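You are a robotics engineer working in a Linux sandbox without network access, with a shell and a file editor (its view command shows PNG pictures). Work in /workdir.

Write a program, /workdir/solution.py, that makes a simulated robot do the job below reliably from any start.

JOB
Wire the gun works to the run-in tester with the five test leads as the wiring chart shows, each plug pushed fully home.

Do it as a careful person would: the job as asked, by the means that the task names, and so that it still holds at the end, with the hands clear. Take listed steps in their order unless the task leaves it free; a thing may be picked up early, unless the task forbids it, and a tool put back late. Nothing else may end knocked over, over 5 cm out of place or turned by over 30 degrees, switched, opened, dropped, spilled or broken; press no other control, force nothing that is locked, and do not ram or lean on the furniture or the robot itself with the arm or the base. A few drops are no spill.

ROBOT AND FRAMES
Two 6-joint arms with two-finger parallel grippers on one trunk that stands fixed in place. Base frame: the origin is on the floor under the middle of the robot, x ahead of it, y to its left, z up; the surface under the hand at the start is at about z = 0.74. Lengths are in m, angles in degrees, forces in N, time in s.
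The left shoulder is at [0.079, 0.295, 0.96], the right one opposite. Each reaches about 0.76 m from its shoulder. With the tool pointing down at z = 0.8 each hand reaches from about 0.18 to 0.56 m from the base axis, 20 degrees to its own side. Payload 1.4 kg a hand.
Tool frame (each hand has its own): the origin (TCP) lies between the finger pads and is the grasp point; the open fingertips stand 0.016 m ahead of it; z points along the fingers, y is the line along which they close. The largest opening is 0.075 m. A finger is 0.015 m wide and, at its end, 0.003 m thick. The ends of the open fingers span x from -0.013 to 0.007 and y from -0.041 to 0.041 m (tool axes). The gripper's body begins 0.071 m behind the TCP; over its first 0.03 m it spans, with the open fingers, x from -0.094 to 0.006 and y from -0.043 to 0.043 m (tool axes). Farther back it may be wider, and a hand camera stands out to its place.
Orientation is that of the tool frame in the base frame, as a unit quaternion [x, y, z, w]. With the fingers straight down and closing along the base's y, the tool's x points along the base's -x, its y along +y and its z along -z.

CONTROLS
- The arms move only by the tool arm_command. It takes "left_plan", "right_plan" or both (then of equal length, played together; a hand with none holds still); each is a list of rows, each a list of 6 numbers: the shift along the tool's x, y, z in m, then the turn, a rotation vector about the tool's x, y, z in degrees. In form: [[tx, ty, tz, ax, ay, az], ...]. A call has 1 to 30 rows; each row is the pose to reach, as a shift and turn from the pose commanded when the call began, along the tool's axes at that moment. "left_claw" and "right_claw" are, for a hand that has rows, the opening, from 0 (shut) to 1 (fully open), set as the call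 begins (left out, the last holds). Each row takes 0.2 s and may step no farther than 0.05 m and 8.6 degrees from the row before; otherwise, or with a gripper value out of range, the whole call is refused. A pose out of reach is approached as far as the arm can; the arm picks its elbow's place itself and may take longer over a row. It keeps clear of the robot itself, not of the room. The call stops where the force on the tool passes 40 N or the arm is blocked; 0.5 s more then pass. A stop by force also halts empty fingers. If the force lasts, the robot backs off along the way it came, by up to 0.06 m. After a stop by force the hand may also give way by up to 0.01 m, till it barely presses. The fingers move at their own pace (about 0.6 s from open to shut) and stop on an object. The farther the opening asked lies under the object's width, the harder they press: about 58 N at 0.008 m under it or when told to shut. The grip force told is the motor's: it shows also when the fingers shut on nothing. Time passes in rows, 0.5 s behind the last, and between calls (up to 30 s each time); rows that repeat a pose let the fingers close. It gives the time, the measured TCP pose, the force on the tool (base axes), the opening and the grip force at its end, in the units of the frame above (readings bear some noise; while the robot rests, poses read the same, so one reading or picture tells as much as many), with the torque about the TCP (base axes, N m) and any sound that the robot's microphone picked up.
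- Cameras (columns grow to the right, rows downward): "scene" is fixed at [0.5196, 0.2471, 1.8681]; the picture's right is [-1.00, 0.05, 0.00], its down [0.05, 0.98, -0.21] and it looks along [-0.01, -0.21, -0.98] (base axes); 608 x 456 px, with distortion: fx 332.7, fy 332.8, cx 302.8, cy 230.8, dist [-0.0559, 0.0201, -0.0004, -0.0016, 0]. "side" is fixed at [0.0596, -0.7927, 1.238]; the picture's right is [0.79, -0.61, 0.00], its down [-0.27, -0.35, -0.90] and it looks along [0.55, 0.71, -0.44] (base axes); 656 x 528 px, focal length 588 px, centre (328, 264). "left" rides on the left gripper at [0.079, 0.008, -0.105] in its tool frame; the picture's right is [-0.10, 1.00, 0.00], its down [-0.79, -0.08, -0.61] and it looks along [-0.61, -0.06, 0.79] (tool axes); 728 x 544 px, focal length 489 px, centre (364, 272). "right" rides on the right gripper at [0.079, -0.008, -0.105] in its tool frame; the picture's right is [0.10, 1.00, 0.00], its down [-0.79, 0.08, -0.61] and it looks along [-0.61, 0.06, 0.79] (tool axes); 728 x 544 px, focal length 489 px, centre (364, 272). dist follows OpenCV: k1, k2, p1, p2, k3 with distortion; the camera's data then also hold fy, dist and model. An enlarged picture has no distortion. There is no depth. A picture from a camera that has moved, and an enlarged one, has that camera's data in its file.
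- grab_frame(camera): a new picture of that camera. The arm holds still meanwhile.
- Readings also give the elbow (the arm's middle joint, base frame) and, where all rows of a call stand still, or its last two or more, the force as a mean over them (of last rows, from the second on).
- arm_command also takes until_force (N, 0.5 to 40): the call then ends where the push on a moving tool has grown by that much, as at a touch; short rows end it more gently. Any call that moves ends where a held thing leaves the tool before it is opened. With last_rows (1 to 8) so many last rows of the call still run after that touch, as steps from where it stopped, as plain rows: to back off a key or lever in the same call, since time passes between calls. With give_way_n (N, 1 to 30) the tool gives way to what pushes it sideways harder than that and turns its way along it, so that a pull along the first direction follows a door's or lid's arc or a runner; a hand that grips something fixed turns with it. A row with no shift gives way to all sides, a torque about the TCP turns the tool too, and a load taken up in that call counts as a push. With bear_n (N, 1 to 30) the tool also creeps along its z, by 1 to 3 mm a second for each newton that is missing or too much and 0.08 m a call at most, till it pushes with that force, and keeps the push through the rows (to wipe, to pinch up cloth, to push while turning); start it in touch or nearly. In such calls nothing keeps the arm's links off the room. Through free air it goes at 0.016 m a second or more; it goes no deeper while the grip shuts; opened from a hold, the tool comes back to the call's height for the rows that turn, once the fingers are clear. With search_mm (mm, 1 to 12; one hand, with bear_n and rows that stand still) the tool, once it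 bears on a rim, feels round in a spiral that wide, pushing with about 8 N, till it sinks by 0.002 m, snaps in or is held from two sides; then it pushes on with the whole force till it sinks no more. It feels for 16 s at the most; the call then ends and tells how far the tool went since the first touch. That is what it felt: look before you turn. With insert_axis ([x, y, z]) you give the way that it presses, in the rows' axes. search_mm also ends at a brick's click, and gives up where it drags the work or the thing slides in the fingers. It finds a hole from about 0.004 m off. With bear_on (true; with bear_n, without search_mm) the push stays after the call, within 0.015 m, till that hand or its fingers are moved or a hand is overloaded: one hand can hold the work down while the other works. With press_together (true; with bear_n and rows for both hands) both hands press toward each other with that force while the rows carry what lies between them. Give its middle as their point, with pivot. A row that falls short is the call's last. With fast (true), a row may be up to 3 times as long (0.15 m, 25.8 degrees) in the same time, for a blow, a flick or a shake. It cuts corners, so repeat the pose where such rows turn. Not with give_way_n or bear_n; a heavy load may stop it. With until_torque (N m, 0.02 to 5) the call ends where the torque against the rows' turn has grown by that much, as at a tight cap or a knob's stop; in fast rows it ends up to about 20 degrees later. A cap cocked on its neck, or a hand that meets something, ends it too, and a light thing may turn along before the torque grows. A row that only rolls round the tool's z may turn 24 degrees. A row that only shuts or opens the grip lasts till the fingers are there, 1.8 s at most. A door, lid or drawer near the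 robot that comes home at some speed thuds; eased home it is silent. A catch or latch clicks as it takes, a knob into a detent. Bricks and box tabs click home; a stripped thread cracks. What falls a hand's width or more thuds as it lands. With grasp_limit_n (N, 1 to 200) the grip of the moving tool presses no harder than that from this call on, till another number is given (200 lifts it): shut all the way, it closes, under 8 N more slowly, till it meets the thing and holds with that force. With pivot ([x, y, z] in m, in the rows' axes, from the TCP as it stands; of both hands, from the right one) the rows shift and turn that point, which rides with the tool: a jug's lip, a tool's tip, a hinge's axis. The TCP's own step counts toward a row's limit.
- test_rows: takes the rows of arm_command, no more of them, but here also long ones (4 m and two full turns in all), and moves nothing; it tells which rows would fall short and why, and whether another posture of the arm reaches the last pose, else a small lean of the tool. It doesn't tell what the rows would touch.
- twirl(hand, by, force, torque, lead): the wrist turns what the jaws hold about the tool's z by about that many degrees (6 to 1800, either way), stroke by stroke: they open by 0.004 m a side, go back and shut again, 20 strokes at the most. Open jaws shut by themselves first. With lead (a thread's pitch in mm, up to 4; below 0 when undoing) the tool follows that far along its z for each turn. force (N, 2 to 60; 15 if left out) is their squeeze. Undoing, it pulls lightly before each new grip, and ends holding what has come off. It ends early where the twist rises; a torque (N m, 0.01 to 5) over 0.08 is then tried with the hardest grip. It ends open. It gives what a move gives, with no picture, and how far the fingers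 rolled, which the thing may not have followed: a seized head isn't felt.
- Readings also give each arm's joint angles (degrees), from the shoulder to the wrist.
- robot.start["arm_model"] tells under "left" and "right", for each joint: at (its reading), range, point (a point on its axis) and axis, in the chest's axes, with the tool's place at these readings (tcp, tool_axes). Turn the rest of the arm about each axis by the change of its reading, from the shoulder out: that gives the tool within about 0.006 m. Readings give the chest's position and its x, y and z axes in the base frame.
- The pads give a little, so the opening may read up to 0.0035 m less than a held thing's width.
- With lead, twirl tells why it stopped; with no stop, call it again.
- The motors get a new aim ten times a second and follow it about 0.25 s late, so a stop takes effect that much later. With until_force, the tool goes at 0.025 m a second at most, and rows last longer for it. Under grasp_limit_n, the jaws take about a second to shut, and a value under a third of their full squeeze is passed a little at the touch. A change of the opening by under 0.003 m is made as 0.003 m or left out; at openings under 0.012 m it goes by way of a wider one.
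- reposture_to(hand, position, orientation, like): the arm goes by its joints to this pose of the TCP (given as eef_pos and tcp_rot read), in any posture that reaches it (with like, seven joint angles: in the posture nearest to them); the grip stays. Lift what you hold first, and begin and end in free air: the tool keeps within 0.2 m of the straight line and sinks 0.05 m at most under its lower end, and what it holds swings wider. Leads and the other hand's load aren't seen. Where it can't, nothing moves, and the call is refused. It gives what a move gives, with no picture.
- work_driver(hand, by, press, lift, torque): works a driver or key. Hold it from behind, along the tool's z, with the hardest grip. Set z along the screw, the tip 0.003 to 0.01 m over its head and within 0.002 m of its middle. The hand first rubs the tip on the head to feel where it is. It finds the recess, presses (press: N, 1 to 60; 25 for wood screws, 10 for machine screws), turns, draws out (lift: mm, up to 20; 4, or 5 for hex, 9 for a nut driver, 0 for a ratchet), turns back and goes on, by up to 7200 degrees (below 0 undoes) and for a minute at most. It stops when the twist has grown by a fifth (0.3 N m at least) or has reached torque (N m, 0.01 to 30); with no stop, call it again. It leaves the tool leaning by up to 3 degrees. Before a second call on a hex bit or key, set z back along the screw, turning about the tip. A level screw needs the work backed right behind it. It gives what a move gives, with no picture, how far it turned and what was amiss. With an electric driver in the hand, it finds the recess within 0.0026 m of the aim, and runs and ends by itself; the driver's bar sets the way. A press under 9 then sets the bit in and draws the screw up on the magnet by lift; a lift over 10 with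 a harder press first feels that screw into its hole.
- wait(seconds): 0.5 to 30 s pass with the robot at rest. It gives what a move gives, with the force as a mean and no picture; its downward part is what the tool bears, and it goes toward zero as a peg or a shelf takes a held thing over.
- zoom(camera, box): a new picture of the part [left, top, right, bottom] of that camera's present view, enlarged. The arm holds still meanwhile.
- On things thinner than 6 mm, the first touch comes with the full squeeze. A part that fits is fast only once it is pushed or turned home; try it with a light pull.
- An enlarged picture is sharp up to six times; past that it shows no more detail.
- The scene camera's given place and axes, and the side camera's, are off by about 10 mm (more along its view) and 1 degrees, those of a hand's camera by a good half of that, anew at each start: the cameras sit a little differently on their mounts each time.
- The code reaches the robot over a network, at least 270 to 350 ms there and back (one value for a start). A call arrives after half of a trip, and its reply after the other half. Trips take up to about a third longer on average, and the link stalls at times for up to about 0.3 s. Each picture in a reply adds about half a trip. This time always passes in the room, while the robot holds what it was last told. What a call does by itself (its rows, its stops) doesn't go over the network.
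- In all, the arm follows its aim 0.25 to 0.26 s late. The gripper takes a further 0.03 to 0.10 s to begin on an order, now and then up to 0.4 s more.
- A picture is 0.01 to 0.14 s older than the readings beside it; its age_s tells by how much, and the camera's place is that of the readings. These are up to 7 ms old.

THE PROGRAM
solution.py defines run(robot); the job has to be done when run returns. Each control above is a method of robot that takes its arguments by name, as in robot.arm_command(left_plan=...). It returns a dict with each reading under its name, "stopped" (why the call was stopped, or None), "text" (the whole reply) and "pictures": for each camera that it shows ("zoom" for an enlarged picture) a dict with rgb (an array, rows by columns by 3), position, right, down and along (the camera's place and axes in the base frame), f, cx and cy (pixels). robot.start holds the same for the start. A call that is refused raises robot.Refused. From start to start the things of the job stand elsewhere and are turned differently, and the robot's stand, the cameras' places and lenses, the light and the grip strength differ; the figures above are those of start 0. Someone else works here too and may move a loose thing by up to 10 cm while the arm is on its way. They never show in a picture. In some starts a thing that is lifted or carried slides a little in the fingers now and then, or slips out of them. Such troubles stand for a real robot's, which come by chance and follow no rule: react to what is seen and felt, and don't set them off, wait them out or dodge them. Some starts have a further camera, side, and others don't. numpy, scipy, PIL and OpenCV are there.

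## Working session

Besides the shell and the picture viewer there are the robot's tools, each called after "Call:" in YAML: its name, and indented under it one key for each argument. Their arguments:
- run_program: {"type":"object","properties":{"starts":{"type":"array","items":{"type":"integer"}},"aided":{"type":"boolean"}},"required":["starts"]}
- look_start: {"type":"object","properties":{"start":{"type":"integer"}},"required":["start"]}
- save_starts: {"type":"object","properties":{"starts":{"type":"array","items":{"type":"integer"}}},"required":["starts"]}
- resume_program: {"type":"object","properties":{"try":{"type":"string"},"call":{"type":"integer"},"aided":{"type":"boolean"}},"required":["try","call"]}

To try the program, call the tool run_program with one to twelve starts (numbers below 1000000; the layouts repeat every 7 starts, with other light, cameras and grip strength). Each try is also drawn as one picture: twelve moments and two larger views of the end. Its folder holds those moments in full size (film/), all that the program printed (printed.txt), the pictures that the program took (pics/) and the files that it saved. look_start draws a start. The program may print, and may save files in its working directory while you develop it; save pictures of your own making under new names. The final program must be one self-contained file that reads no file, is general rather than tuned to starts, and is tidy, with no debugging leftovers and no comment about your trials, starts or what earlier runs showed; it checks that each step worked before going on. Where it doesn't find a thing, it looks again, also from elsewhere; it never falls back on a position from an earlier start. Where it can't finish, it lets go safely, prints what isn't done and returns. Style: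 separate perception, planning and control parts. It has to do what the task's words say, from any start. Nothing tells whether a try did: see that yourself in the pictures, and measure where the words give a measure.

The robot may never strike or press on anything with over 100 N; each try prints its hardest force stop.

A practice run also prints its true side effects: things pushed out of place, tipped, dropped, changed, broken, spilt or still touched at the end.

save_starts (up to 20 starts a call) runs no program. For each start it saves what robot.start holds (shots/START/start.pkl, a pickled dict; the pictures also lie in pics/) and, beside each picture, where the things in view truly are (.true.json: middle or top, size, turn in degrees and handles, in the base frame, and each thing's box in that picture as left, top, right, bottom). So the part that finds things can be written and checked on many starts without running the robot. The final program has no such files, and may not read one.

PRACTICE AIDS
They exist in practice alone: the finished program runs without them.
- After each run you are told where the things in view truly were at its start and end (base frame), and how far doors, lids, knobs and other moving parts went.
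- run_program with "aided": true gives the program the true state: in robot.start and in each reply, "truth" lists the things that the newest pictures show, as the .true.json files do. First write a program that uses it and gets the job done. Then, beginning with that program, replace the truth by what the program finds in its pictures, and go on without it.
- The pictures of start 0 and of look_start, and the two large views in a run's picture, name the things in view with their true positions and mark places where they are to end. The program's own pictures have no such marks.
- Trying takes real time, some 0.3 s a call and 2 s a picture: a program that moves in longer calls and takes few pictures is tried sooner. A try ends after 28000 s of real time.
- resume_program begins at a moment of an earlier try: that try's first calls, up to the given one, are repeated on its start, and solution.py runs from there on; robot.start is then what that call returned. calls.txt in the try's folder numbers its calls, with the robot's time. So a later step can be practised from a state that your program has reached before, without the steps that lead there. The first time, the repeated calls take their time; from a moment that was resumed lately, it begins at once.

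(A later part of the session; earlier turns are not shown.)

```bash
cd /workdir; cat src/k_job.py
```

```text
# =============================================================================
# Control: the job
# =============================================================================

MOST_STEPS = 9              # for one plug at a go
MOST_FREEINGS = 3
MOST_ROUNDS = 6
PINCH_GAP = 0.0014          # what a lead behind a plug leaves at the least
SOCKET_VIEWS = ((0, 15), (25, 25), (-25, 25))       # heading from the arm's bearing, tilt


class Job:
    def __init__(self, arms, bench):
        self.arms, self.bench = arms, bench
        self.active = None
        self.tried, self.pinches = [], []

    def use(self, arm):
        """Parks the other arm, so that this one has the bench to itself."""
        if self.active not in (None, arm):
            park(self.active)
        self.active = arm
        return arm

    def look_round(self, poses=SCAN_POSES):
        """Scans, one by one, the halves of the bench that have not been seen since something moved."""
        for arm in sorted(self.arms.values(), key=lambda arm: arm is not self.active):
            if (arm.hand, poses) not in self.bench.scanned:
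                scan(self.use(arm), self.bench, poses)
                yield

    def glance(self, plug):
        """Looks at a plug that the active hand has just laid down."""
        arm, middle = self.active, apply(plug, PLUG_MIDDLE)
        bearing = arm.kinematics.bearing(middle)
        for heading, distance in product((np.clip(bearing, -30, 30), bearing), (0.28, 0.24)):
            target = arm.viewpoint(middle, tool_rotation(heading, 0), distance, 170)
            if arm.kinematics.reaches(target):
                arm.travel(target, opening=FULL_OPENING)
                self.bench.absorb(arm.look())
                return

    @contextmanager
    def handling(self, arm, colour):
        """A piece of work on a lead, which leaves things tidy where it goes wrong."""
        handling = Handling(self.use(arm), self.bench, colour)
        try:
            yield handling
        except Setback as setback:
            print(f"Trying again, as {setback}.")
            self.bench.forget()
            handling.give_up()

    def is_new(self, step, place, most=2):
        """Whether this kind of step is still worth a try at this place."""
        return sum(kind == step and np.linalg.norm(place[:2, 3] - at[:2, 3]) < 0.014 for kind, at in self.tried) < most

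    def plug_in(self, colour, arm, plug, kind):
        self.tried.append(("plug in", plug))
        gap = None
        with self.handling(arm, colour) as handling:
            handling.take(plug, PLUGGING_GRIP)
            self.bench.forget()
            if handling.plug_in(kind):
                gap = measure_gap(arm, self.bench, colour, kind)
        if handling.carried and (gap is None or not self.bench.is_home(colour, kind, gap)):
            self.make_sure(colour, kind)

    def drag(self, colour, arm, plug, grip, poses):
        self.tried.append(("drag", plug))
        with self.handling(arm, colour) as handling:
            handling.take(plug, grip)
            self.bench.forget()
            handling.drag(poses)
            handling.check_hold()
            self.glance(handling.put_down())

    def pull(self, colour, arm, stretch, grip, poses):
        self.tried.append(("pull", stretch))
        with self.handling(arm, colour) as handling:
            handling.pinch(stretch, grip)
            self.bench.forget()
            handling.drag(poses)
            handling.put_down()

    def inspect(self, colour, kind):
        """How far a plug stands out from its socket; None where no view shows it there."""
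        arm = self.use(next(arm for hand, arm in self.arms.items() if OWN_PANEL[hand] == kind))
        middle = apply(self.bench.socket(colour, kind), PLUG_MIDDLE)
        for heading, tilt in SOCKET_VIEWS:
            rotation = tool_rotation(np.clip(arm.kinematics.bearing(middle), -30, 30) + heading, tilt)
            target = arm.viewpoint(middle, rotation, 0.22, 150)
            if arm.kinematics.reaches(target):
                arm.travel(target, opening=FULL_OPENING)
                gap = measure_gap(arm, self.bench, colour, kind)
                if gap is not None:
                    return gap
        return None

    def make_sure(self, colour, kind):
        """Looks whether a plug is fully home, and pushes it again if it stands out."""
        for pushes_left in (2, 1, 0):
            gap = self.inspect(colour, kind)
            if gap is None:
                self.bench.vacate(colour, kind)
                self.bench.forget()
                return False
            self.bench.seated.add((colour, kind))
            home = self.bench.is_home(colour, kind, gap)
            if home or not pushes_left:
                return home
            if pushes_left == 1 and gap > PINCH_GAP and self.free_pinched_lead(colour, kind):
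                return False
            with self.handling(able_arms(self.arms.values(), self.bench.socket(colour, kind))[0], colour) as handling:
                handling.press_home(kind, handling.take_in_socket(kind, gap))

    def free_pinched_lead(self, colour, kind):
        """Takes out a plug that has a lead caught behind it, and moves that lead; tells whether it has."""
        if self.pinches.count((colour, kind)) == MOST_FREEINGS:
            return False
        self.pinches.append((colour, kind))
        bench = self.bench
        caught = find_caught_lead(self.active, bench, colour, kind)
        print(f"Taking the {colour} plug out of the {kind}, as the {caught} lead seems to be caught behind it.")
        self.unplug(colour, kind)
        if (caught, kind) in bench.seated:
            self.unplug(caught, kind)
        elif not bench.anchors(caught):
            self.disentangle(caught)
        return True

    def advance(self, colour, kind):
        """Takes the next step toward a socket, looking round as far as it takes to find one."""
        bench = self.bench
        for _ in chain([None], self.look_round(), self.look_round(SEARCH_POSES)):
            plugs = [plug for _, plug in bench.loose_plugs(colour)]
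            urgent = urgent_plugs(bench, plugs, bench.socket(colour, kind))
            if self.bring(colour, kind, urgent) or (bench.scanned or not urgent) and self.bring(colour, kind, plugs):
                return
            if len(bench.scanned) > 1 and (plugs or bench.hangs_over(colour)):
                break
        if not plugs and bench.hangs_over(colour):
            raise Unfinished(f"the {colour} lead hangs over the bench's edge")
        if not self.pull_on(colour, [*plugs, None]):
            raise Unfinished(f"no plug of the {colour} lead can be taken")

    def bring(self, colour, kind, plugs):
        """Plugs in one of these plugs, or else drags one to where it can be; tells whether either was tried."""
        bench, arms = self.bench, list(self.arms.values())
        socket = bench.socket(colour, kind)
        takers = able_arms(arms, socket) if plugs else []
        if plan := plan_plugging(bench, colour, [plug for plug in plugs if self.is_new("plug in", plug)], takers):
            self.plug_in(colour, *plan, kind)
        elif plan := plan_drag(bench, colour, [plug for plug in plugs if self.is_new("drag", plug) and bench.scanned],
                               arms, takers, socket[:3, 3]):
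            self.drag(colour, *plan)
        return plan is not None

    def pull_on(self, colour, plugs):
        """Draws the first of these plugs that allows it into the open by its lead; tells whether one did."""
        for plug in plugs:
            stretches = [place for place in self.bench.free_stretches(colour, plug) if self.is_new("pull", place[0], 1)]
            if plan := plan_pull(self.bench, colour, plug, stretches, self.arms.values()):
                self.pull(colour, *plan)
                return True
        return False

    def disentangle(self, colour):
        """Frees a loose lead that lies over a fixture or has a plug that cannot be taken."""
        bench, arms = self.bench, list(self.arms.values())
        for _ in range(MOST_FREEINGS):
            list(self.look_round())
            plugs = [plug for _, plug in bench.loose_plugs(colour)]
            stuck = stuck_plugs(bench, colour, plugs, arms)
            draped = any(bench.runs_onto_fixture(colour, plug) for plug in plugs)
            if len(plugs) == 2 and not stuck and not draped:
                return
            if draped or not self.pull_on(colour, stuck):
                free = [plug for plug in plugs if not any(plug is other for other in stuck)]
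                plan = plan_drawing_out(bench, colour, free, arms)
                if plan is None:
                    return
                self.drag(colour, *plan)

    def unplug(self, colour, kind):
        """Takes a plug out of its socket again and lays it on the bench."""
        list(self.look_round())
        if plan := plan_unplugging(self.bench, colour, kind, self.arms.values()):
            with self.handling(plan[0], colour) as handling:
                self.bench.forget()
                handling.unplug(kind, plan[1])

    def connect(self, colour):
        """Plugs in both ends of a lead."""
        if not self.bench.anchors(colour):
            self.disentangle(colour)
        while self.bench.open_ends(colour):
            kind = first_end(self.bench, colour)
            for _ in range(MOST_STEPS):
                self.advance(colour, kind)
                if (colour, kind) in self.bench.seated:
                    break
            else:
                raise Unfinished(f"the {colour} lead would not go into the {kind}")

    def connect_all(self):
        """Connects the leads with open ends, but for those that have to be left for later."""
        bench, left = self.bench, []
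        while waiting := [colour for colour in bench.wiring if bench.open_ends(colour) and colour not in left]:
            begun = [colour for colour in waiting if bench.anchors(colour)]
            if not begun:
                list(self.look_round())
            colour = choose_lead(bench, begun or waiting)
            try:
                self.connect(colour)
            except Unfinished as reason:
                print(f"Left for later, as {reason}.")
                left.append(colour)
                for kind in bench.panels:           # or the next leads would bury it
                    if (colour, kind) in bench.seated:
                        self.unplug(colour, kind)

    def wire(self):
        """Works and checks in rounds; gives the (colour, panel) of the plugs that are not home."""
        bench = self.bench
        undone = ends = [(colour, kind) for kind in bench.panels for colour in
                         sorted(bench.wiring, key=lambda colour: bench.wiring[colour][kind])]
        for _ in range(MOST_ROUNDS):
            self.tried.clear()
            try:
                self.connect_all()
                undone = [end for end in ends if not (end in bench.seated and self.make_sure(*end))]
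            except Setback as setback:
                print(f"Beginning anew, as {setback}.")
                bench.forget()
                with suppress(Setback):
                    self.active.withdraw()
            if not undone:
                break
        return undone


def run(robot):
    arms = {hand: Arm(robot, hand) for hand in HANDS}
    try:
        panels, labels = survey(arms)
        job = Job(arms, Bench(panels, read_chart(arms, panels, labels)))
        for colour, kind in job.wire():
            print(f"Not done: the {colour} lead is not plugged fully home in the {kind}.")
    except (Setback, Unfinished, robot.Refused) as reason:
        print(f"Not done: the wiring was broken off, as {reason}.")
    for arm in arms.values():
        with suppress(Setback, robot.Refused):
            arm.withdraw()
            park(arm)
```

```bash
cd /workdir; cat src/h_arm.py; cat src/g_plan.py
```

```text
# =============================================================================
# Control: one arm
# =============================================================================

TRAVEL_HEIGHT = 0.86
HELD_BACK = 0.018           # a hand this far from its command has met something
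FREE_LAG = 0.007            # what friction and sag leave between them in free air
NEAR_ENOUGH = 0.009
TOUCH_FORCE = 10.0
TWIST = 8.0


class Setback(Exception):
    """A step that went wrong; a new look and a new plan may mend it."""


class Arm:
    """One arm: its readings, corrected by its model, and straight moves to true poses."""

    def __init__(self, robot, hand):
        start = robot.start
        chest = pose(start["chest position"],
                     Rotation.from_matrix(np.array(start["chest axes"]).T).as_matrix())
        self.robot, self.hand = robot, hand
        self.side = 1 if hand == "left" else -1
        self.kinematics = Kinematics(start["arm_model"][hand], chest)
        self.joints, self.swing = self.kinematics.home, 0.0
        self.note(start)
        self.commanded = self.read
        camera = reported_camera(start["pictures"][hand])
        self.model = HandModel(self.kinematics, inverse(self.read) @ camera)
        self.frame = start["pictures"][hand]
        self.balance = np.ones(3)
        self.sounds = ""

    def note(self, reply):
        def reading(name):
            return np.array(reply[f"{self.hand}_{name}"], float)

        joints = reading("joint angles")[self.kinematics.used]
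        self.swing = float(np.clip(self.swing + (joints[0] - self.joints[0]) / 0.25, -1, 1))
        self.joints = joints
        self.read = pose(reading("eef_pos"), Rotation.from_quat(reading("tcp_rot")).as_matrix())
        self.gap = float(reading("finger_gap"))
        self.force = reading("wrist_force")

    @property
    def pose(self):
        """Where the tool truly is."""
        return self.model.correction(self.joints, self.swing) @ self.read

    @property
    def parked(self):
        """The pose in which the arm is out of the other one's way."""
        return pose([0.27, self.side * 0.46, 0.95], tool_rotation(0))

    @property
    def lag(self):
        return np.linalg.norm(self.commanded[:3, 3] - self.read[:3, 3])

    def play(self, commands, opening=None, **options):
        """Commands these poses one after another; False where the robot stopped on the way."""
        if opening is not None:
            options[f"{self.hand}_claw"] = float(np.clip(opening / FULL_OPENING, 0, 1))
        while commands:
            steps = [inverse(self.commanded) @ command for command in commands[:30]]
            rows = [[*step[:3, 3], *np.degrees(turn_vector(step[:3, :3]))] for step in steps]
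            rows = np.array(list(takewhile(lambda row: np.linalg.norm(row[3:]) < 160, rows))).tolist()
            reply = self.robot.arm_command(**{f"{self.hand}_plan": rows}, **options)
            self.note(reply)
            self.sounds += "".join(line for line in reply["text"].splitlines() if line.startswith("heard"))
            self.commanded, commands = commands[len(rows) - 1], commands[len(rows):]
            fell_short = "out of reach" in reply["text"] and self.lag > FREE_LAG
            failed = reply["stopped"] or fell_short and (commands or self.lag > HELD_BACK)
            if failed or fell_short:
                self.commanded = self.read
            if failed:
                return False
        return True

    def path(self, targets, speed):
        """Commands that go through true poses, straight if the joints allow; None out of reach."""
        kinematics, commands = self.kinematics, [self.commanded]
        joints = kinematics.solve(self.commanded, self.joints)
        joints = self.joints if joints is None else joints
        least_room = min(0.0, kinematics.room(joints) - 3.0)
        for target in targets:
            end = kinematics.solve(target)
            if end is not None:
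                target = inverse(self.model.correction(end)) @ target
                end = kinematics.solve(target, end)
            if kinematics.room(end) < least_room:
                return None
            leg = line(commands[-1], target, speed)
            if not kinematics.follows(leg, joints, least_room):
                leg = kinematics.sweep(joints, end)
                if min(frame[2, 3] for frame in leg) < min(commands[-1][2, 3], target[2, 3]) - 0.012:
                    return None
            commands, joints = commands + leg, end
        return commands[1:] + commands[-1:]

    def move(self, *targets, speed=0.22, opening=None, **options):
        commands = self.path(targets, speed)
        if commands is None:
            raise Setback(f"the {self.hand} hand cannot reach its goal")
        if not self.play(commands, opening, **options):
            raise Setback(f"the {self.hand} hand was stopped on its way")
        self.give_way()
        if self.lag > FREE_LAG:         # a stop leaves the robot's own command a little off this one
            self.commanded = self.read

    def give_way(self):
        """Takes the strain off a hand that is held back; tells whether it was."""
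        if self.lag < HELD_BACK:
            return False
        self.play(line(self.commanded, self.read, 0.15) + [self.read])
        if self.lag > FREE_LAG:
            self.commanded = self.read
        return True

    def raised(self, frame):
        """The pose over a frame at the travel height, tilted if that is what it takes to get there."""
        over = shifted(frame, max(TRAVEL_HEIGHT - frame[2, 3], 0.0) * Z)
        options = [pose(over[:3, 3], tool_rotation(*(tool_angles(over[:3, :3]) + tilt * Y)))
                   for tilt in (0, -10, 10, -20, 20)]
        return next((option for option in options if self.kinematics.reaches(option, 2.0)),
                    self.kinematics.swung_up(frame, TRAVEL_HEIGHT))

    def travel(self, target, opening=None):
        """Goes up, over and down to a pose, by way of an easy posture if need be."""
        start = [self.raised(self.pose)] if self.pose[2, 3] < TRAVEL_HEIGHT - 0.005 else []
        end = [self.raised(target), target] if target[2, 3] < TRAVEL_HEIGHT - 0.005 else [target]
        middle = ((start or [self.pose])[0][:3, 3] + end[0][:3, 3]) / 2
        easy = pose(middle, tool_rotation(self.kinematics.bearing(middle)))
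        routes = [start + detour + end for detour in ([], [easy], [self.parked])]
        self.move(*next((route for route in routes if self.path(route, 0.22)), routes[0]), opening=opening)

    def steer(self, target, share=1.0):
        """Turns the joints by just what lies between the tool and a true pose nearby."""
        tool = self.kinematics.chain(self.joints)[0]
        joints = self.kinematics.solve(tool @ inverse(self.pose) @ target, self.joints)
        if joints is None or not self.shift_aim([share * (joints - self.joints)], 3.0) or self.give_way():
            raise Setback(f"the {self.hand} hand is held back")

    def press(self, point, axis, force, advance=0.0):
        """Pushes a point of the tool along an axis, twisting to and fro against binding, and eases off.

        The joints are springs, so each is aimed ahead by just what the force will bend it.
        """
        jacobian = self.kinematics.jacobian(self.joints, point)
        bend = np.degrees(jacobian[:3].T @ axis * force / JOINT_STIFFNESS)
        twist = np.linalg.solve(jacobian, np.r_[0, 0, 0, TWIST * axis])
        ahead = np.degrees(np.linalg.solve(jacobian, np.r_[advance * axis, 0, 0, 0]))
        self.shift_aim([ahead + bend + way * twist for way in (1, -1, 1, -1)] + [ahead], 6.0)

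    def shift_aim(self, steps, pace):
        """Aims the joints at each of these steps from their present aim, at a pace in degrees a row."""
        def tool(joints):
            return self.kinematics.chain(joints)[0]

        aim = self.kinematics.solve(tool(self.joints) @ inverse(self.read) @ self.commanded, self.joints)
        if aim is None:
            raise Setback(f"the {self.hand} arm is at the end of its reach")
        base, commands = self.commanded @ inverse(tool(aim)), []
        lowest, highest = (self.kinematics.limits + [2.0, -2.0]).T
        aims = [aim] + [np.clip(aim + step, np.minimum(lowest, aim), np.maximum(highest, aim)) for step in steps]
        for start, end in zip(aims, aims[1:]):
            change = pose_error(tool(end), tool(start))
            rows = max(int(max(np.degrees(np.linalg.norm(change[3:])), 200 * np.linalg.norm(change[:3])) / pace) + 1, 2)
            commands += [base @ tool(joints) for joints in np.linspace(start, end, rows + 1)[1:]]
        return self.play(commands + commands[-1:])

    def settle(self, target, tolerance=0.001, rounds=3):
        """Works off what friction and sag leave between the tool and a target, or touches down close to it."""
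        def miss():
            return np.linalg.norm(target[:3, 3] - self.pose[:3, 3])

        try:
            for number in range(rounds):
                if miss() > tolerance and self.force[2] < TOUCH_FORCE:
                    self.steer(target, 0.8 if number else 1.0)
        except Setback:
            if miss() > NEAR_ENOUGH:
                raise

    def set_fingers(self, opening):
        return self.play([self.commanded] * 2, opening)

    def withdraw(self):
        """Lets go of whatever is held and rises clear of the bench."""
        self.set_fingers(max(self.gap, GRASP_OPENING))
        self.move(self.raised(self.pose))

    def shoot(self, point=None, width=180):
        """A picture, or an enlarged one of so many pixels round a point."""
        if point is None:
            return Shot(self, self.robot.grab_frame(camera=self.hand)["pictures"][self.hand])
        whole = np.array(self.frame["rgb"].shape[1::-1])
        size = whole * width / whole[0]
        middle = View(self.frame, self.pose @ self.model.mount, 1.0).project(point)
        corner = np.clip(middle - size / 2, 0, whole - size)
        reply = self.robot.zoom(camera=self.hand, box=[int(edge) for edge in (*corner, *(corner + size))])
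        return Shot(self, reply["pictures"]["zoom"])

    def view(self, shot):
        return View(shot.picture, self.model.camera(shot), self.balance)

    def look(self, point=None, width=180):
        """A view in which the hand itself is hidden."""
        view = self.view(self.shoot(point, width))
        for part in gripper_parts(self.gap)[:-1]:
            view.hide(part, self.pose)
        view.hidden = cv2.dilate(view.hidden, np.ones((3, 3)), iterations=round(view.focal / 400))
        return view

    def viewpoint(self, point, rotation, distance, row=140.0):
        """The tool pose that has a point at this distance and row, midway across the picture."""
        sight = self.model.mount[:3, :3] @ unit(np.array([0.0, row - self.frame["cy"], self.frame["f"]]))
        return pose(point - rotation @ (self.model.mount[:3, 3] + distance * sight), rotation)

# =============================================================================
# Planning
# A plug goes into its socket held from behind. One that lies the wrong way for
# that is first taken from its pin's end and dragged round.
# =============================================================================

GRASP_OPENING = 0.028
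HOVER = 0.055
HARDEST_PUSH = 25.0
HAND_POINTS = np.concatenate(gripper_parts(GRASP_OPENING))
DRAG_RISE = 0.025
DRAG_RUN_IN = 0.14
TRAIL = 0.12                # the way over which a dragged lead swings in behind its plug
CROWDED = 0.03              # the share of the fingers' room that other leads may take up
PINCH_SKEWS = (0, -22, 22)  # how far from square to a lead the fingers may shut on it
LONGEST_PULL = 0.36
UNDER_SOCKET = 0.09
OUTER_CORNER = np.array([0.30, 0.53])
LEAD_REACH = 0.40           # how far from a seated end the other one may be taken
HOIST = np.array([0.64, 0.49, 0.56])        # over the bench, from where a whole lead hangs free
SHORT_HOIST = np.array([-0.125, 0.0, 0.33])         # the same for one with a seated end, from there


class Grip:
    """A way to hold a lying plug; `tool` is the tool's pose in the plug's frame."""

    def __init__(self, reverse, tilt):
        self.reverse, self.tilt = reverse, tilt
        sine, cosine = np.sin(np.radians(tilt)), np.cos(np.radians(tilt))
        behind = 0.015 + (-0.008 if reverse else 0.022) * sine
        above = 0.015 * cosine + 0.006 * sine - PLUG_RADIUS + 0.002
        self.swing = 115.0 - 0.58 * tilt        # how far the hand can face away from its arm's bearing
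        self.tool = pose([-behind, 0, above], tool_rotation(180 * reverse, tilt))

    def on(self, plug):
        """The tool's pose at a lying plug. For plugging in, it follows a tail that the lead holds up."""
        pitch = pitch_of(plug[:, 0])
        return pitched(level(plug), pitch if self is PLUGGING_GRIP and pitch > 6 else 0) @ self.tool


PLUGGING_GRIP = Grip(False, 33)
DRAGGING_GRIPS = [Grip(reverse, tilt) for tilt in (3, 12, 22, -8, 33) for reverse in (True, False)]


def can_take(bench, arm, plug, grip, margin=0.008):
    """Whether the hand can come down on a plug without touching the fixtures."""
    tools = [shifted(grip.on(plug), rise * Z) for rise in (0.0, HOVER / 2, HOVER)]
    return (all(arm.kinematics.reaches(tool, 600 * margin) for tool in tools[::2])
            and bench.clearance(np.concatenate([apply(tool, HAND_POINTS) for tool in tools])).min() > margin)


def plugging_pose(arm, socket, tool=PLUGGING_GRIP.tool):
    """The plug's pose in a socket, rolled as suits the arm best, and the joints' room there."""
    def room(plug):
        joints = arm.kinematics.solve(plug @ tool)
        if joints is None:
            return -90.0
        jacobian = arm.kinematics.jacobian(joints, inverse(tool)[:3, 3])
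        aim = joints + np.degrees(jacobian[:3].T @ plug[:3, 0] * HARDEST_PUSH / JOINT_STIFFNESS)
        return min(arm.kinematics.room(joints), arm.kinematics.room(aim) + 5.0)

    rolls = sorted(range(-40, 41, 5), key=abs)
    plugs = [rolled(socket, roll) for roll in rolls]
    rooms = [room(plug) for plug in plugs]
    best = int(np.argmax(np.minimum(rooms, 18.0) - 0.1 * np.abs(rolls)))
    return plugs[best], rooms[best]


def able_arms(arms, socket):
    """The arms that can push a plug into a socket, the one with more room first."""
    rooms = {arm: plugging_pose(arm, socket)[1] for arm in arms}
    return [arm for arm in sorted(arms, key=rooms.get, reverse=True) if rooms[arm] > 4.0]


def urgent_plugs(bench, plugs, socket):
    """Of two plugs, one that must not be left lying while the other goes into the socket.

    It would be out of reach under that one, or its lead would swing out over the bench's edge.
    """
    def distance(plug):
        return np.linalg.norm(apply(plug, PLUG_MIDDLE)[:2] - socket[:2, 3])

    def room(plug):
        ends = np.array([apply(frame, -TAIL_END * X) for frame in (plug, socket)])
        bend = np.sqrt(max((LEAD_LENGTH / 2 - TAIL_END) ** 2 - (np.ptp(ends[:, 1]) / 2) ** 2, 0.0))
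        return ends[:, 0].mean() - bend - bench.front_edge()

    if len(plugs) < 2:
        return []
    nearest, tightest = min(plugs, key=distance), min(plugs, key=room)
    return [nearest] if distance(nearest) < UNDER_SOCKET else [tightest] if room(tightest) < 0.0 else []


def plan_plugging(bench, colour, plugs, takers):
    """An arm and a plug that it can take from behind as it lies, or None."""
    for plug in sorted(plugs, key=lambda plug: bench.crowding(colour, plug)):
        for arm in takers:
            if bench.crowding(colour, plug) < CROWDED and all(
                    can_take(bench, arm, plug @ pose(rotation=yawed(off)), PLUGGING_GRIP, 0.006) for off in (-4, 4)):
                return arm, plug
    return None


def plan_hoist(bench, arm, colour, plug, kind):
    """Where to lift a plug that has to pass its seated twin, so that the lead cannot wind round that; or None."""
    for anchor in bench.anchors(colour, kind):
        place = np.r_[anchor, bench.height] + SHORT_HOIST
        hoist = pitched(pose(place, yawed(np.clip(arm.kinematics.bearing(place), -30, 30))), -20)
        passes = (plug[1, 3] - anchor[1]) * (bench.socket(colour, kind)[1, 3] - anchor[1]) < 0
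        if passes and arm.kinematics.reaches(hoist @ PLUGGING_GRIP.tool):
            return hoist
    return None


def trailing(heading, way):
    """The heading that a plug has once it has been dragged along a straight way."""
    off = np.radians(wrap(heading - yaw_of(way.T)))
    left = 2 * np.arctan(np.tan(off / 2) * np.exp(-np.linalg.norm(way, axis=-1) / TRAIL))
    return heading + np.degrees(left - off)


def drag_poses(arm, grip, plug, corners):
    """The held plug's poses along a path, turned after its lead as far as the wrist allows.

    The last pose is turned on toward the arm's bearing, as the plug will spring back a little.
    """
    place, heading = plug[:2, 3], yaw_of(plug[:, 0])
    facing = 180 * grip.reverse
    heading = facing + arm.kinematics.bearing(place) + wrap(heading - facing - arm.kinematics.bearing(place))
    poses = []
    for number, corner in enumerate(corners, 1):
        count = int(np.linalg.norm(corner - place) / 0.07) + 1
        way = (corner - place) / count
        for steps_left in reversed(range(count)):
            place, heading = place + way, trailing(heading, way)
            bearing = arm.kinematics.bearing(place)
            if number == len(corners) and not steps_left:
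                heading += np.clip(wrap(bearing - heading), -25, 25)
            held = np.clip(heading, facing + bearing - grip.swing, facing + bearing + grip.swing)
            poses.append(pose([*place, plug[2, 3] + DRAG_RISE], yawed(held)))
    return poses


def rate_drags(bench, colour, plug, goal, within, taker):
    """Two-legged paths that leave a plug where that arm can take it from behind, best first."""
    x, y, angle = (values.ravel() for values in np.meshgrid(
        np.arange(0.27, 0.56, 0.02), np.arange(-0.56, 0.57, 0.02), np.radians(np.arange(0, 360, 15))))
    ends = np.c_[x, y]
    turns = ends - DRAG_RUN_IN * np.c_[np.cos(angle), np.sin(angle)]
    headings = trailing(trailing(yaw_of(plug[:, 0]), turns - plug[:2, 3]), ends - turns)
    margin = PLUGGING_GRIP.swing - np.abs(wrap(headings - taker.kinematics.bearing(ends)))
    axes = np.c_[np.cos(np.radians(headings)), np.sin(np.radians(headings))]
    to_leads, to_edge = bench.room_to_leads(), bench.room_to_edge()
    room = np.min([bench.at(to_leads, ends + along * axes) for along in (0.01, -0.015, -0.04)], axis=0)
    good = (margin > 15) & (bench.at(to_edge, ends) > 0.06) & (bench.at(to_edge, turns) > 0.02)
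    good &= (room > 0.012) & (np.linalg.norm(ends - taker.kinematics.points[0, :2], axis=1) < 0.52)
    to_goal = np.linalg.norm(ends - goal[:2], axis=1)
    good &= to_goal < within
    to_fixtures = bench.clearance(bench.places(0.035))
    for along, aside in product((0.03, -0.03, -0.09, -0.14), (-0.047, 0.047)):
        good &= bench.at(to_fixtures, ends + along * axes + aside * axes[:, ::-1] * [-1, 1]) > 0.015
    for anchor in bench.anchors(colour):
        good &= np.linalg.norm(np.stack([ends, turns]) - anchor, axis=-1).max(0) < LEAD_REACH
    crossed = bench.at(to_leads, np.linspace(plug[:2, 3], ends, 20)[3:]) < 0.015
    cost = (np.linalg.norm(turns - plug[:2, 3], axis=1) + 0.7 * to_goal
            - 0.005 * np.minimum(margin, 45) - 5.0 * np.minimum(room, 0.045) + 0.4 * crossed.mean(0)
            + 0.001 * np.abs(wrap(headings - np.degrees(angle))))
    for _, twin in bench.loose_plugs(colour):       # a lead drawn across its other plug sweeps that along
        apart = twin[:2, 3] - plug[:2, 3]
        cost += 0.12 * (np.linalg.norm(apart) < 0.1) * ((ends - plug[:2, 3]) @ apart > 0)
    return [(cost[i], turns[i], ends[i], headings[i]) for i in np.flatnonzero(good)[np.argsort(cost[good])]]


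def possible_holds(bench, arms, plug):
    return [(arm, grip) for arm in arms
            for grip in [grip for grip in DRAGGING_GRIPS if can_take(bench, arm, plug, grip)][:2]]


def can_carry(bench, arm, grip, poses):
    """Whether the hand can take what it holds through these poses and lay it down at the last."""
    points = np.concatenate([apply(held @ grip.tool, HAND_POINTS) for held in poses])
    return (bench.clearance(points).min() > 0.012
            and can_take(bench, arm, shifted(poses[-1], -DRAG_RISE * Z), grip, 0.005)
            and all(arm.kinematics.reaches(held @ grip.tool, 3.0) for held in poses))


def drag_along(bench, holds, plug, corners):
    """The drag along these corners as (arm, plug, grip, poses), if one of the holds can make it."""
    for arm, grip in holds:
        poses = drag_poses(arm, grip, plug, corners)
        if can_carry(bench, arm, grip, poses):
            return arm, plug, grip, poses
    return None


def slide_along(bench, holds, stretch, end):
    """The same for a straight drag on which the hand does not turn."""
    way = np.r_[end - stretch[:2, 3], 0.0]
    poses = [shifted(stretch, share * way + DRAG_RISE * Z) for share in (0.25, 0.5, 0.75, 1.0)]
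    return next(((arm, stretch, grip, poses) for arm, grip in holds if can_carry(bench, arm, grip, poses)), None)


def plan_drag(bench, colour, plugs, arms, takers, goal, within=np.inf):
    """The best drag that leaves one of the plugs near a goal and ready for one of the takers, or None."""
    plans = []
    for plug in plugs:
        holds = possible_holds(bench, arms, plug)
        for taker in takers if holds else []:
            for cost, corner, end, heading in rate_drags(bench, colour, plug, goal, within, taker)[:300]:
                serves = all(can_take(bench, taker, pose([*end, plug[2, 3]], yawed(heading + off)),
                                      PLUGGING_GRIP) for off in (-8, 8))
                plan = drag_along(bench, holds, plug, (corner, end)) if serves else None
                if plan is not None:
                    plans.append((cost + 2.0 * bench.crowding(colour, plug), plan))
                    break
    return min(plans, key=lambda rated: rated[0])[1] if plans else None


def rate_pulls(bench, colour, plug, stretch, beyond):
    """Places to draw a stretch of lead to, so that the plug at its end comes into the open; best first."""
    x, y = np.meshgrid(np.arange(0.26, 0.56, 0.02), np.arange(-0.56, 0.57, 0.02))
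    ends, start, to_edge = np.c_[x.ravel(), y.ravel()], stretch[:2, 3], bench.room_to_edge()
    stuck = start if plug is None else plug[:2, 3]
    drawn = np.linalg.norm(ends - stuck, axis=1) - (0.0 if plug is None else beyond)
    good = (drawn > 0.04) & (bench.at(to_edge, ends) > 0.04) & (np.linalg.norm(ends - start, axis=1) < LONGEST_PULL)
    for anchor in bench.anchors(colour):
        good &= np.linalg.norm(ends - anchor, axis=1) < LEAD_REACH + 0.04 - beyond
    for _, loose in bench.loose_plugs(colour):
        length = 0.0 if plug is None else beyond if loose is plug else LEAD_LENGTH - beyond
        place = loose[:2, 3]
        if np.linalg.norm(place - start) > length - 0.06:       # a straight lead can shove its plug off the bench
            shoved = place + np.maximum((ends - start) @ unit(place - start), 0.0)[:, None] * unit(place - start)
            good &= bench.at(to_edge, shoved) >= min(bench.at(to_edge, place), 0.04)
    if not bench.anchors(colour):           # and one that is loose at both ends slides along as a whole
        slid = PLACES[bench.lead(colour)][::5] + (ends - start)[:, None]
        good &= (bench.at(to_edge, slid) < 0.01).mean(1) < 0.03
    landing = np.c_[ends + beyond * unit(stuck - ends), np.full(len(ends), stretch[2, 3])]
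    worth = (np.minimum(drawn, 0.1) + np.minimum(bench.clearance(landing), 0.1)
             + 2.0 * np.minimum(bench.at(bench.room_to_leads(colour), landing), 0.04)
             - 0.1 * np.linalg.norm(ends - start, axis=1))
    return ends[good][np.argsort(-worth[good])]


def plan_pull(bench, colour, plug, stretches, arms):
    """A drag by the lead itself, which draws an awkward or hidden plug into the open; or None."""
    for (straight, beyond), skew in product(stretches[:40], PINCH_SKEWS):
        stretch = straight @ pose(PLUG_MIDDLE, yawed(skew)) @ pose(-PLUG_MIDDLE)
        holds = possible_holds(bench, arms, stretch)
        for end in rate_pulls(bench, colour, plug, stretch, beyond)[:60] if holds else []:
            turning = drag_along(bench, holds, stretch, [end]) if bench.anchors(colour) else None
            if plan := turning or slide_along(bench, holds, stretch, end):
                return plan
    return None


def stuck_plugs(bench, colour, plugs, arms):
    """The plugs that lie too close to a fixture or to other leads to be taken."""
    return [plug for plug in plugs if bench.crowding(colour, plug) > CROWDED or not possible_holds(bench, arms, plug)]


def plan_drawing_out(bench, colour, plugs, arms):
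    """A drag to the outer corner of the bench, which draws a lead away from the fixtures; or None."""
    plugs = sorted(plugs, key=lambda plug: -abs(plug[1, 3]))
    for plug in plugs:
        corner = OUTER_CORNER * [1, np.sign(plugs[0][1, 3])]
        if np.linalg.norm(plug[:2, 3] - corner) > 0.16:
            if plan := plan_drag(bench, colour, [plug], arms, arms, corner, 0.1):
                return plan
    return None


def resting_places(bench, colour, kind):
    """Places to lay a plug that is taken out, best first: free ones, far out to the side where its lead lies."""
    socket, anchors = bench.socket(colour, kind)[:2, 3], bench.anchors(colour, kind)
    if anchors:
        side = 1 if socket[1] > anchors[0][1] else -1
        spots = [(x, side * y, 70 * side) for x, y in product(np.arange(0.26, 0.41, 0.02), np.arange(-0.1, 0.54, 0.02))
                 if np.linalg.norm([x, side * y] - anchors[0]) < LEAD_REACH]
    else:
        side = 1 if np.r_[PLACES[bench.lead(colour)], [socket]][:, 1].mean() > socket[1] else -1
        spots = [(x, way * y, 100 * way) for way, x, y in product((1, -1), (0.47, 0.44, 0.41), (0.48, 0.51, 0.54))]
    places = [pose([x, y, bench.height + PLUG_RADIUS], yawed(heading)) for x, y, heading in spots]
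    to_leads = bench.room_to_leads()
    return sorted(places, key=lambda place: -side * place[1, 3]
                  - 20 * min(bench.at(to_leads, apply(place, PLUG_MIDDLE)), 0.035))


def plan_unplugging(bench, colour, kind, arms):
    """An arm to pull a plug out, and the plug's way from there to a resting place; or None.

    A lead whose other end is loose is hoisted on the way, which draws that end up from wherever it is.
    """
    socket = bench.socket(colour, kind)
    homes = {arm: plugging_pose(arm, socket)[0] for arm in able_arms(arms, socket)}
    for place, (arm, home) in product(resting_places(bench, colour, kind), homes.items()):
        poses = [shifted(home @ pose(-0.07 * X), 0.06 * Z), shifted(place, 0.09 * Z), shifted(place, DRAG_RISE * Z)]
        if not bench.anchors(colour, kind):
            side = np.sign(place[1, 3])
            poses.insert(1, pitched(pose(HOIST * [1, side, 1] + bench.height * Z, yawed(side * 20)), -55))
        if can_carry(bench, arm, PLUGGING_GRIP, poses):
            return arm, poses
    return None


def first_end(bench, colour):
    """The panel to plug into next: while both are open, the one nearer to the lead."""
    middle = PLACES[bench.lead(colour)].mean(0) if bench.lead(colour).any() else np.zeros(2)
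    return min(bench.open_ends(colour), key=lambda kind: np.linalg.norm(bench.socket(colour, kind)[:2, 3] - middle))


def choose_lead(bench, colours):
    """Of these leads, the one whose plugs lie nearest the way of all the others."""
    front = np.mean([panel[:3, 3] for panel in bench.panels.values()], axis=0) - 0.3 * X

    def rank(colour):
        plugs = [plug for _, plug in bench.loose_plugs(colour)]
        missing = len(bench.open_ends(colour)) - len(plugs)
        return missing + sum(np.linalg.norm(plug[:3, 3] - front) + bench.crowding(colour, plug)
                             for plug in plugs) / max(len(plugs), 1)

    return min(colours, key=rank)
```

```bash
cd /workdir; cat src/e_bench.py; cat tmp/dev_stub.py; cat runs/047_start165/solution.py | tail -60; cat st.sh
```

```text
# =============================================================================
# Perception: the bench and what is on it
# =============================================================================

CELL = 0.002
PLACES = np.stack(np.meshgrid(np.arange(0.14, 0.8, CELL), np.arange(-0.72, 0.72, CELL), indexing="ij"), -1)
UNSEEN, BARE, OTHER = -3, -2, -1        # a cell holds one of these, or the number of a lead
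PANEL_BOXES = {"tester": [((0.0, -0.119, -SOCKET_HEIGHT), (0.100, 0.119, 0.035))],
               "gun works": [((0.0, -0.119, -SOCKET_HEIGHT), (0.030, 0.119, 0.035)),
                             ((0.03, -0.119, -SOCKET_HEIGHT), (0.120, 0.119, 0.050))]}
CHART_BOX = ((0.15, -0.27, -SOCKET_HEIGHT), (0.36, 0.27, 0.31))         # from between the panels
ROBOT_BOX = ((-0.3, -0.36, 0.0), (0.132, 0.36, 1.0))
EDGE_STRIP = 0.024          # how far in from an edge the floor may seem to reach
STRAND_STEP = 0.005
HOME_GAP = 0.0012
SEATED_PLUG_BOX = ((-0.05, -0.008, -0.008), (0.0, 0.008, 0.008))


class Bench:
    """The fixtures, the plugs that are home, and what the latest views show of the loose leads."""

    def __init__(self, panels, wiring):
        self.panels, self.wiring = panels, wiring
        self.height = np.mean([panel[2, 3] for panel in panels.values()]) - SOCKET_HEIGHT
        self.seated, self.snapped = set(), set()
        self.top, self.floor = np.zeros((2, *PLACES.shape[:2]), np.uint8)
        self.forget()

    def forget(self):
        """Drops the views, once a lead may have moved."""
        self.cells = np.full(PLACES.shape[:2], UNSEEN)
        self.views, self.found, self.scanned = [], {}, set()

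    def socket(self, colour, kind):
        return self.panels[kind] @ pose(SOCKET_OFFSETS[self.wiring[colour][kind]] * Y)

    def vacate(self, colour, kind):
        """Notes that a plug is not in its socket."""
        self.seated.discard((colour, kind))
        self.snapped.discard((colour, kind))

    def is_home(self, colour, kind, gap):
        """Whether a plug seen with this gap is home. One that was not heard to snap in has to look closer."""
        return gap < (HOME_GAP if (colour, kind) in self.snapped else HOME_GAP / 2)

    def open_ends(self, colour):
        return [kind for kind in self.panels if (colour, kind) not in self.seated]

    def anchors(self, colour, besides=None):
        """Where the lead comes out of its seated plugs, on the map."""
        return [apply(self.socket(colour, kind), -0.05 * X)[:2] for kind in self.panels
                if kind != besides and (colour, kind) in self.seated]

    def obstacles(self):
        """Boxes, as (frame, low, high), round all that stands fast on the bench."""
        between = pose(np.mean([panel[:3, 3] for panel in self.panels.values()], axis=0),
                       self.panels["tester"][:3, :3])
        return ([(panel, *box) for kind, panel in self.panels.items() for box in PANEL_BOXES[kind]]
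                + [(self.socket(*end), *SEATED_PLUG_BOX) for end in self.seated] + [(between, *CHART_BOX)])

    def clearance(self, points):
        """How far points lie from the fixtures and from the robot's body."""
        return np.min([box_distance(points, *box) for box in [*self.obstacles(), (np.eye(4), *ROBOT_BOX)]], axis=0)

    def places(self, rise):
        return np.dstack([PLACES, np.full(PLACES.shape[:2], self.height + rise)])

    def screen(self, view):
        """Hides the fixtures in a view, so that their paint is not taken for a lead."""
        for frame, low, high in self.obstacles():
            view.hide(lattice(box_corners(np.subtract(low, 0.002), np.add(high, 0.002)), (8, 8, 8)), frame)
        return view

    def absorb(self, view):
        """Enters a view in the map."""
        self.views.append(self.screen(view))
        _, saturation, value = view.hsv.transpose(2, 0, 1)
        shown = np.where((saturation < 0.2) & (value > 0.17), BARE, OTHER)
        for number, colour in enumerate(LEAD_COLOURS):
            shown[lead_mask(view, colour)] = number
        shown[view.hidden > 0] = UNSEEN
        places = self.places(0.002)
        pixels = np.float32(np.clip(view.project(places) - 0.5, -10, 10000))
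        cells = cv2.remap(np.int16(shown), pixels[..., 0], pixels[..., 1], cv2.INTER_NEAREST,
                          borderMode=cv2.BORDER_CONSTANT, borderValue=UNSEEN)
        seen = (cells != UNSEEN) & (unit(view.camera[:3, 3] - places)[..., 2] > 0.5)
        self.cells[seen] = cells[seen]

    def outline_top(self):
        """Widens the bench top to take in all large bare patches, less the strips of floor at its edges."""
        plain = cv2.morphologyEx(np.uint8(self.cells == BARE), cv2.MORPH_OPEN, np.ones((15, 15)))
        _, parts, stats, _ = cv2.connectedComponentsWithStats(plain)
        wide = (parts > 0) & (stats[parts, cv2.CC_STAT_AREA] * CELL ** 2 > 0.008)
        wide &= cv2.blur(np.float32(wide), (121, 1), borderType=cv2.BORDER_CONSTANT) > 0.45
        if wide.any():
            cv2.fillConvexPoly(self.top, cv2.convexHull(cv2.findNonZero(wide | self.top)), 1)
        covered = np.uint8((self.cells > BARE) & (self.room_to_edge() < 0.04))
        for strip in (np.ones((5, 41)), np.ones((41, 5))):
            self.floor |= cv2.morphologyEx(covered, cv2.MORPH_OPEN, strip, borderValue=0)
        self.floor[wide] = 0
        self.top[self.floor > 0] = 0

    @staticmethod
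    def at(chart, points):
        """A map's values at points."""
        index = np.rint((np.asarray(points)[..., :2] - PLACES[0, 0]) / CELL).astype(int)
        return chart[tuple(np.moveaxis(np.clip(index, 0, np.array(chart.shape) - 1), -1, 0))]

    def room_to_edge(self):
        return CELL * cv2.distanceTransform(np.pad(self.top, 1), cv2.DIST_L2, 5)[1:-1, 1:-1]

    def front_edge(self):
        """The x at which the bench top ends toward the robot."""
        return PLACES[self.top.mean(1) > 0.3, 0, 0].min(initial=PLACES[-1, 0, 0])

    def hangs_over(self, colour):
        """Whether a lead runs out over the front edge."""
        return (PLACES[self.lead(colour), 0] < self.front_edge() + 0.016).sum() > 2

    def lead(self, colour):
        """The cells that a lead lies on, without the strips of floor that show along the edges."""
        to_edge = self.room_to_edge()
        coloured = (self.cells == list(LEAD_COLOURS).index(colour)) & (to_edge > 0.008)
        _, parts = cv2.connectedComponents(cv2.dilate(np.uint8(coloured), np.ones((5, 5))))
        return coloured & np.isin(parts, parts[coloured & (to_edge > EDGE_STRIP)])

    def leads(self, besides=None):
        return np.any([self.lead(colour) for colour in LEAD_COLOURS if colour != besides], axis=0)

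    def room_to_leads(self, besides=None):
        """Each cell's distance from the leads and from what is unknown."""
        taken = cv2.medianBlur(np.uint8(self.cells == UNSEEN), 5) | self.leads(besides) | (self.top == 0)
        return CELL * cv2.distanceTransform(np.uint8(taken == 0), cv2.DIST_L2, 5)

    def loose_plugs(self, colour, least_match=0.55):
        """The lead's plugs that the views show lying on the bench, as (match, pose), best first."""
        for number, view in enumerate(self.views):
            if (number, colour) not in self.found:
                self.found[number, colour] = find_plugs(view, colour, self.places(PLUG_RADIUS))
        on_bench = (self.room_to_edge() > EDGE_STRIP) | self.lead(colour)
        plugs = [fit for number in range(len(self.views)) for fit in self.found[number, colour]
                 if self.at(on_bench, apply(fit[1], PLUG_MIDDLE))]
        return distinct_plugs(plugs, least_match)[:len(self.open_ends(colour))]

    def crowding(self, colour, plug):
        """The share of the fingers' room beside a plug that other leads and its twin take up."""
        beside = apply(plug, lattice(box_corners((-0.03, -0.017, 0), (-0.004, 0.017, 0)), (14, 18, 1)))
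        taken = self.at(self.leads(colour), beside)
        for _, twin in self.loose_plugs(colour):
            if twin is not plug:
                taken |= box_distance(beside, twin, (-BODY_LENGTH, 0, -0.01), (0, 0, 0.01)) < PLUG_RADIUS
        return taken.mean()

    def lead_under(self, colour, kind):
        """The other lead that passes close under a lead's socket, if any does."""
        near = np.linalg.norm(PLACES - self.socket(colour, kind)[:2, 3], axis=-1) < 0.045
        cells = {other: (self.lead(other) & near).sum() for other in LEAD_COLOURS if other != colour}
        return max(cells, key=cells.get) if max(cells.values()) > 8 else None

    def way_along(self, colour, start):
        """For each cell of a lead, the least length of lead that can lie between it and a point."""
        own = self.lead(colour)
        straight = np.linalg.norm(PLACES - start, axis=-1)
        band = cv2.dilate(np.uint8(own), np.ones((7, 7)))
        reached = np.uint8(own & (straight < straight[own].min() + CELL))
        way = np.zeros(own.shape)
        for step in range(round(LEAD_LENGTH / CELL)):
            kernel = cv2.getStructuringElement(cv2.MORPH_CROSS if step % 2 else cv2.MORPH_RECT, (3, 3))
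            grown = cv2.dilate(reached, kernel) & band
            way[grown > reached] = straight[own].min() + step * CELL
            reached = grown
        return np.maximum(way, straight)

    def strand(self, colour, plug):
        """Points along the lead from a loose plug's tail on, as far as it can be followed."""
        near = cv2.GaussianBlur(np.float32(self.lead(colour)), (0, 0), 1.0)
        heading, bends = yaw_of(-plug[:, 0]), np.arange(-30, 31, 5)
        points = list(apply(plug, np.outer(np.arange(-0.04 + STRAND_STEP, -0.041, -STRAND_STEP), X))[:, :2])
        while len(points) * STRAND_STEP < LEAD_LENGTH / 2:
            ways = np.array([yawed(heading + bend)[:2, 0] for bend in bends])
            cover = self.at(near, points[-1] + np.arange(0.002, 0.024, 0.002)[:, None, None] * ways).mean(0)
            best = np.argmax(cover - 0.002 * np.abs(bends))
            if cover[best] < 0.08:
                break
            points.append(points[-1] + STRAND_STEP * ways[best])
            heading += bends[best]
        return np.array(points)

    def runs_onto_fixture(self, colour, plug):
        """Whether the lead, followed from a plug, passes out of sight at one of the fixtures."""
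        points = self.strand(colour, plug)
        beyond = np.r_[points[-1] + 0.03 * unit(points[-1] - points[-2]), self.height + SOCKET_HEIGHT]
        return len(points) * STRAND_STEP < 0.15 and any(box_distance(beyond, panel, *box) < 0.022
                                                        for kind, panel in self.panels.items()
                                                        for box in PANEL_BOXES[kind])

    def free_stretches(self, colour, plug):
        """Places where the fingers can pinch a lead, as poses like a plug's.

        Each comes with the length of lead from there to the loose end, the shortest first.
        """
        own = self.lead(colour)
        if own.sum() < 30:
            return []
        beyond = np.full(own.shape, LEAD_LENGTH / 2)
        free = own & (self.room_to_leads(colour) > 0.014)
        if plug is not None:
            beyond = self.way_along(colour, apply(plug, PLUG_MIDDLE)[:2]) + 0.02
        for anchor in self.anchors(colour):
            beyond = np.maximum(LEAD_LENGTH - 0.05 - self.way_along(colour, anchor), 0.05)
        for anchor in chain(*map(self.anchors, self.wiring)):
            free &= np.linalg.norm(PLACES - anchor, axis=-1) > 0.065
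        for _, other in self.loose_plugs(colour):
            free &= np.linalg.norm(PLACES - apply(other, PLUG_MIDDLE)[:2], axis=-1) > 0.035
            for number, point in enumerate([] if plug is None else self.strand(colour, other)):
                length = 0.035 + number * STRAND_STEP
                here = np.linalg.norm(PLACES - point, axis=-1) < 0.006
                beyond[here] = length if other is plug else LEAD_LENGTH - length
        free &= beyond < 0.36
        stretches = []
        for point, length in sorted(zip(PLACES[free], beyond[free]), key=lambda place: place[1]):
            stretch = lead_stretch(PLACES[own], point, self.height)
            if stretch is not None and all(np.linalg.norm(stretch[:3, 3] - other[:3, 3]) > 0.015
                                           for other, _ in stretches):
                stretches.append((stretch, length))
        return stretches
import sys;sys.path.insert(0,"/workdir")
from dev import *
def run(robot): full(robot)
import sys;sys.path.insert(0,"/workdir")
from dev import *
def run(robot):
    try:
        rec,arms,m=restore(robot,'/workdir/runs/046_start165/survey.state');rec.n=651;rec.limit=1400
        for a in arms.values():
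            a.note(robot.start);a.commanded=a.read
        b=Bench(m['panels'],WIRING);b.seated={(c,k) for c in WIRING for k in b.panels if c!='yellow'};b.snapped=b.seated-{('red','tester')}
        job=Job(arms,b);job.active=arms['left']
        log('SURE',job.make_sure('red','tester'));log('END',job.wire());park(job.active)
    except BaseException: log(traceback.format_exc())
#!/bin/bash
# steps only
for r in "$@"; do echo "== $r"; awk '/^STATE/{c=$5} /^STEP/{sub(/STEP/,c);gsub(/ +/," ");gsub(/\[ /,"[");gsub(/ \]/,"]");sub(/ \[[-0-9, ]*\] t/," t");sub(/ t [0-9.]*$/,"");printf "\n%s",$0} /> entered/{n++;printf " e%s",($3=="["?$4:$3)} /> pressed/{printf " P%d%s",$3,($4=="heard:"?"!":"")} /> gap/{printf " g%s%s",($6=="["?$7:$6),($4<=0.3?"?":"")} /^PRINT/{sub(/PRINT (Trying again, as the)?/,"");printf " <%s>",$0} /^[a-zA-Z.]*(Error|Setback|Unfinished|Refused|Interrupt)/{printf "\n%s",$0} /^END/{printf "\n%s",$0}' runs/$r/log.txt | sed -E 's/ e\[/ e/g;s/ g\[/ g/g;s/(0\.[0-9]{2})[0-9]+/\1/g;s/plug_in/IN/;s/ left/ L/g;s/ right/ R/g;s/True /r/;s/False /f/;s/gun works/gun/g;s/hand was stopped on its way/stopped/g;s/is no longer where it was/gone/g;s/cannot be made out/unseen/g;s/Left for later, as/LATER/g;s/0\.([0-9]{2})/.\1/g'; echo; done
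```

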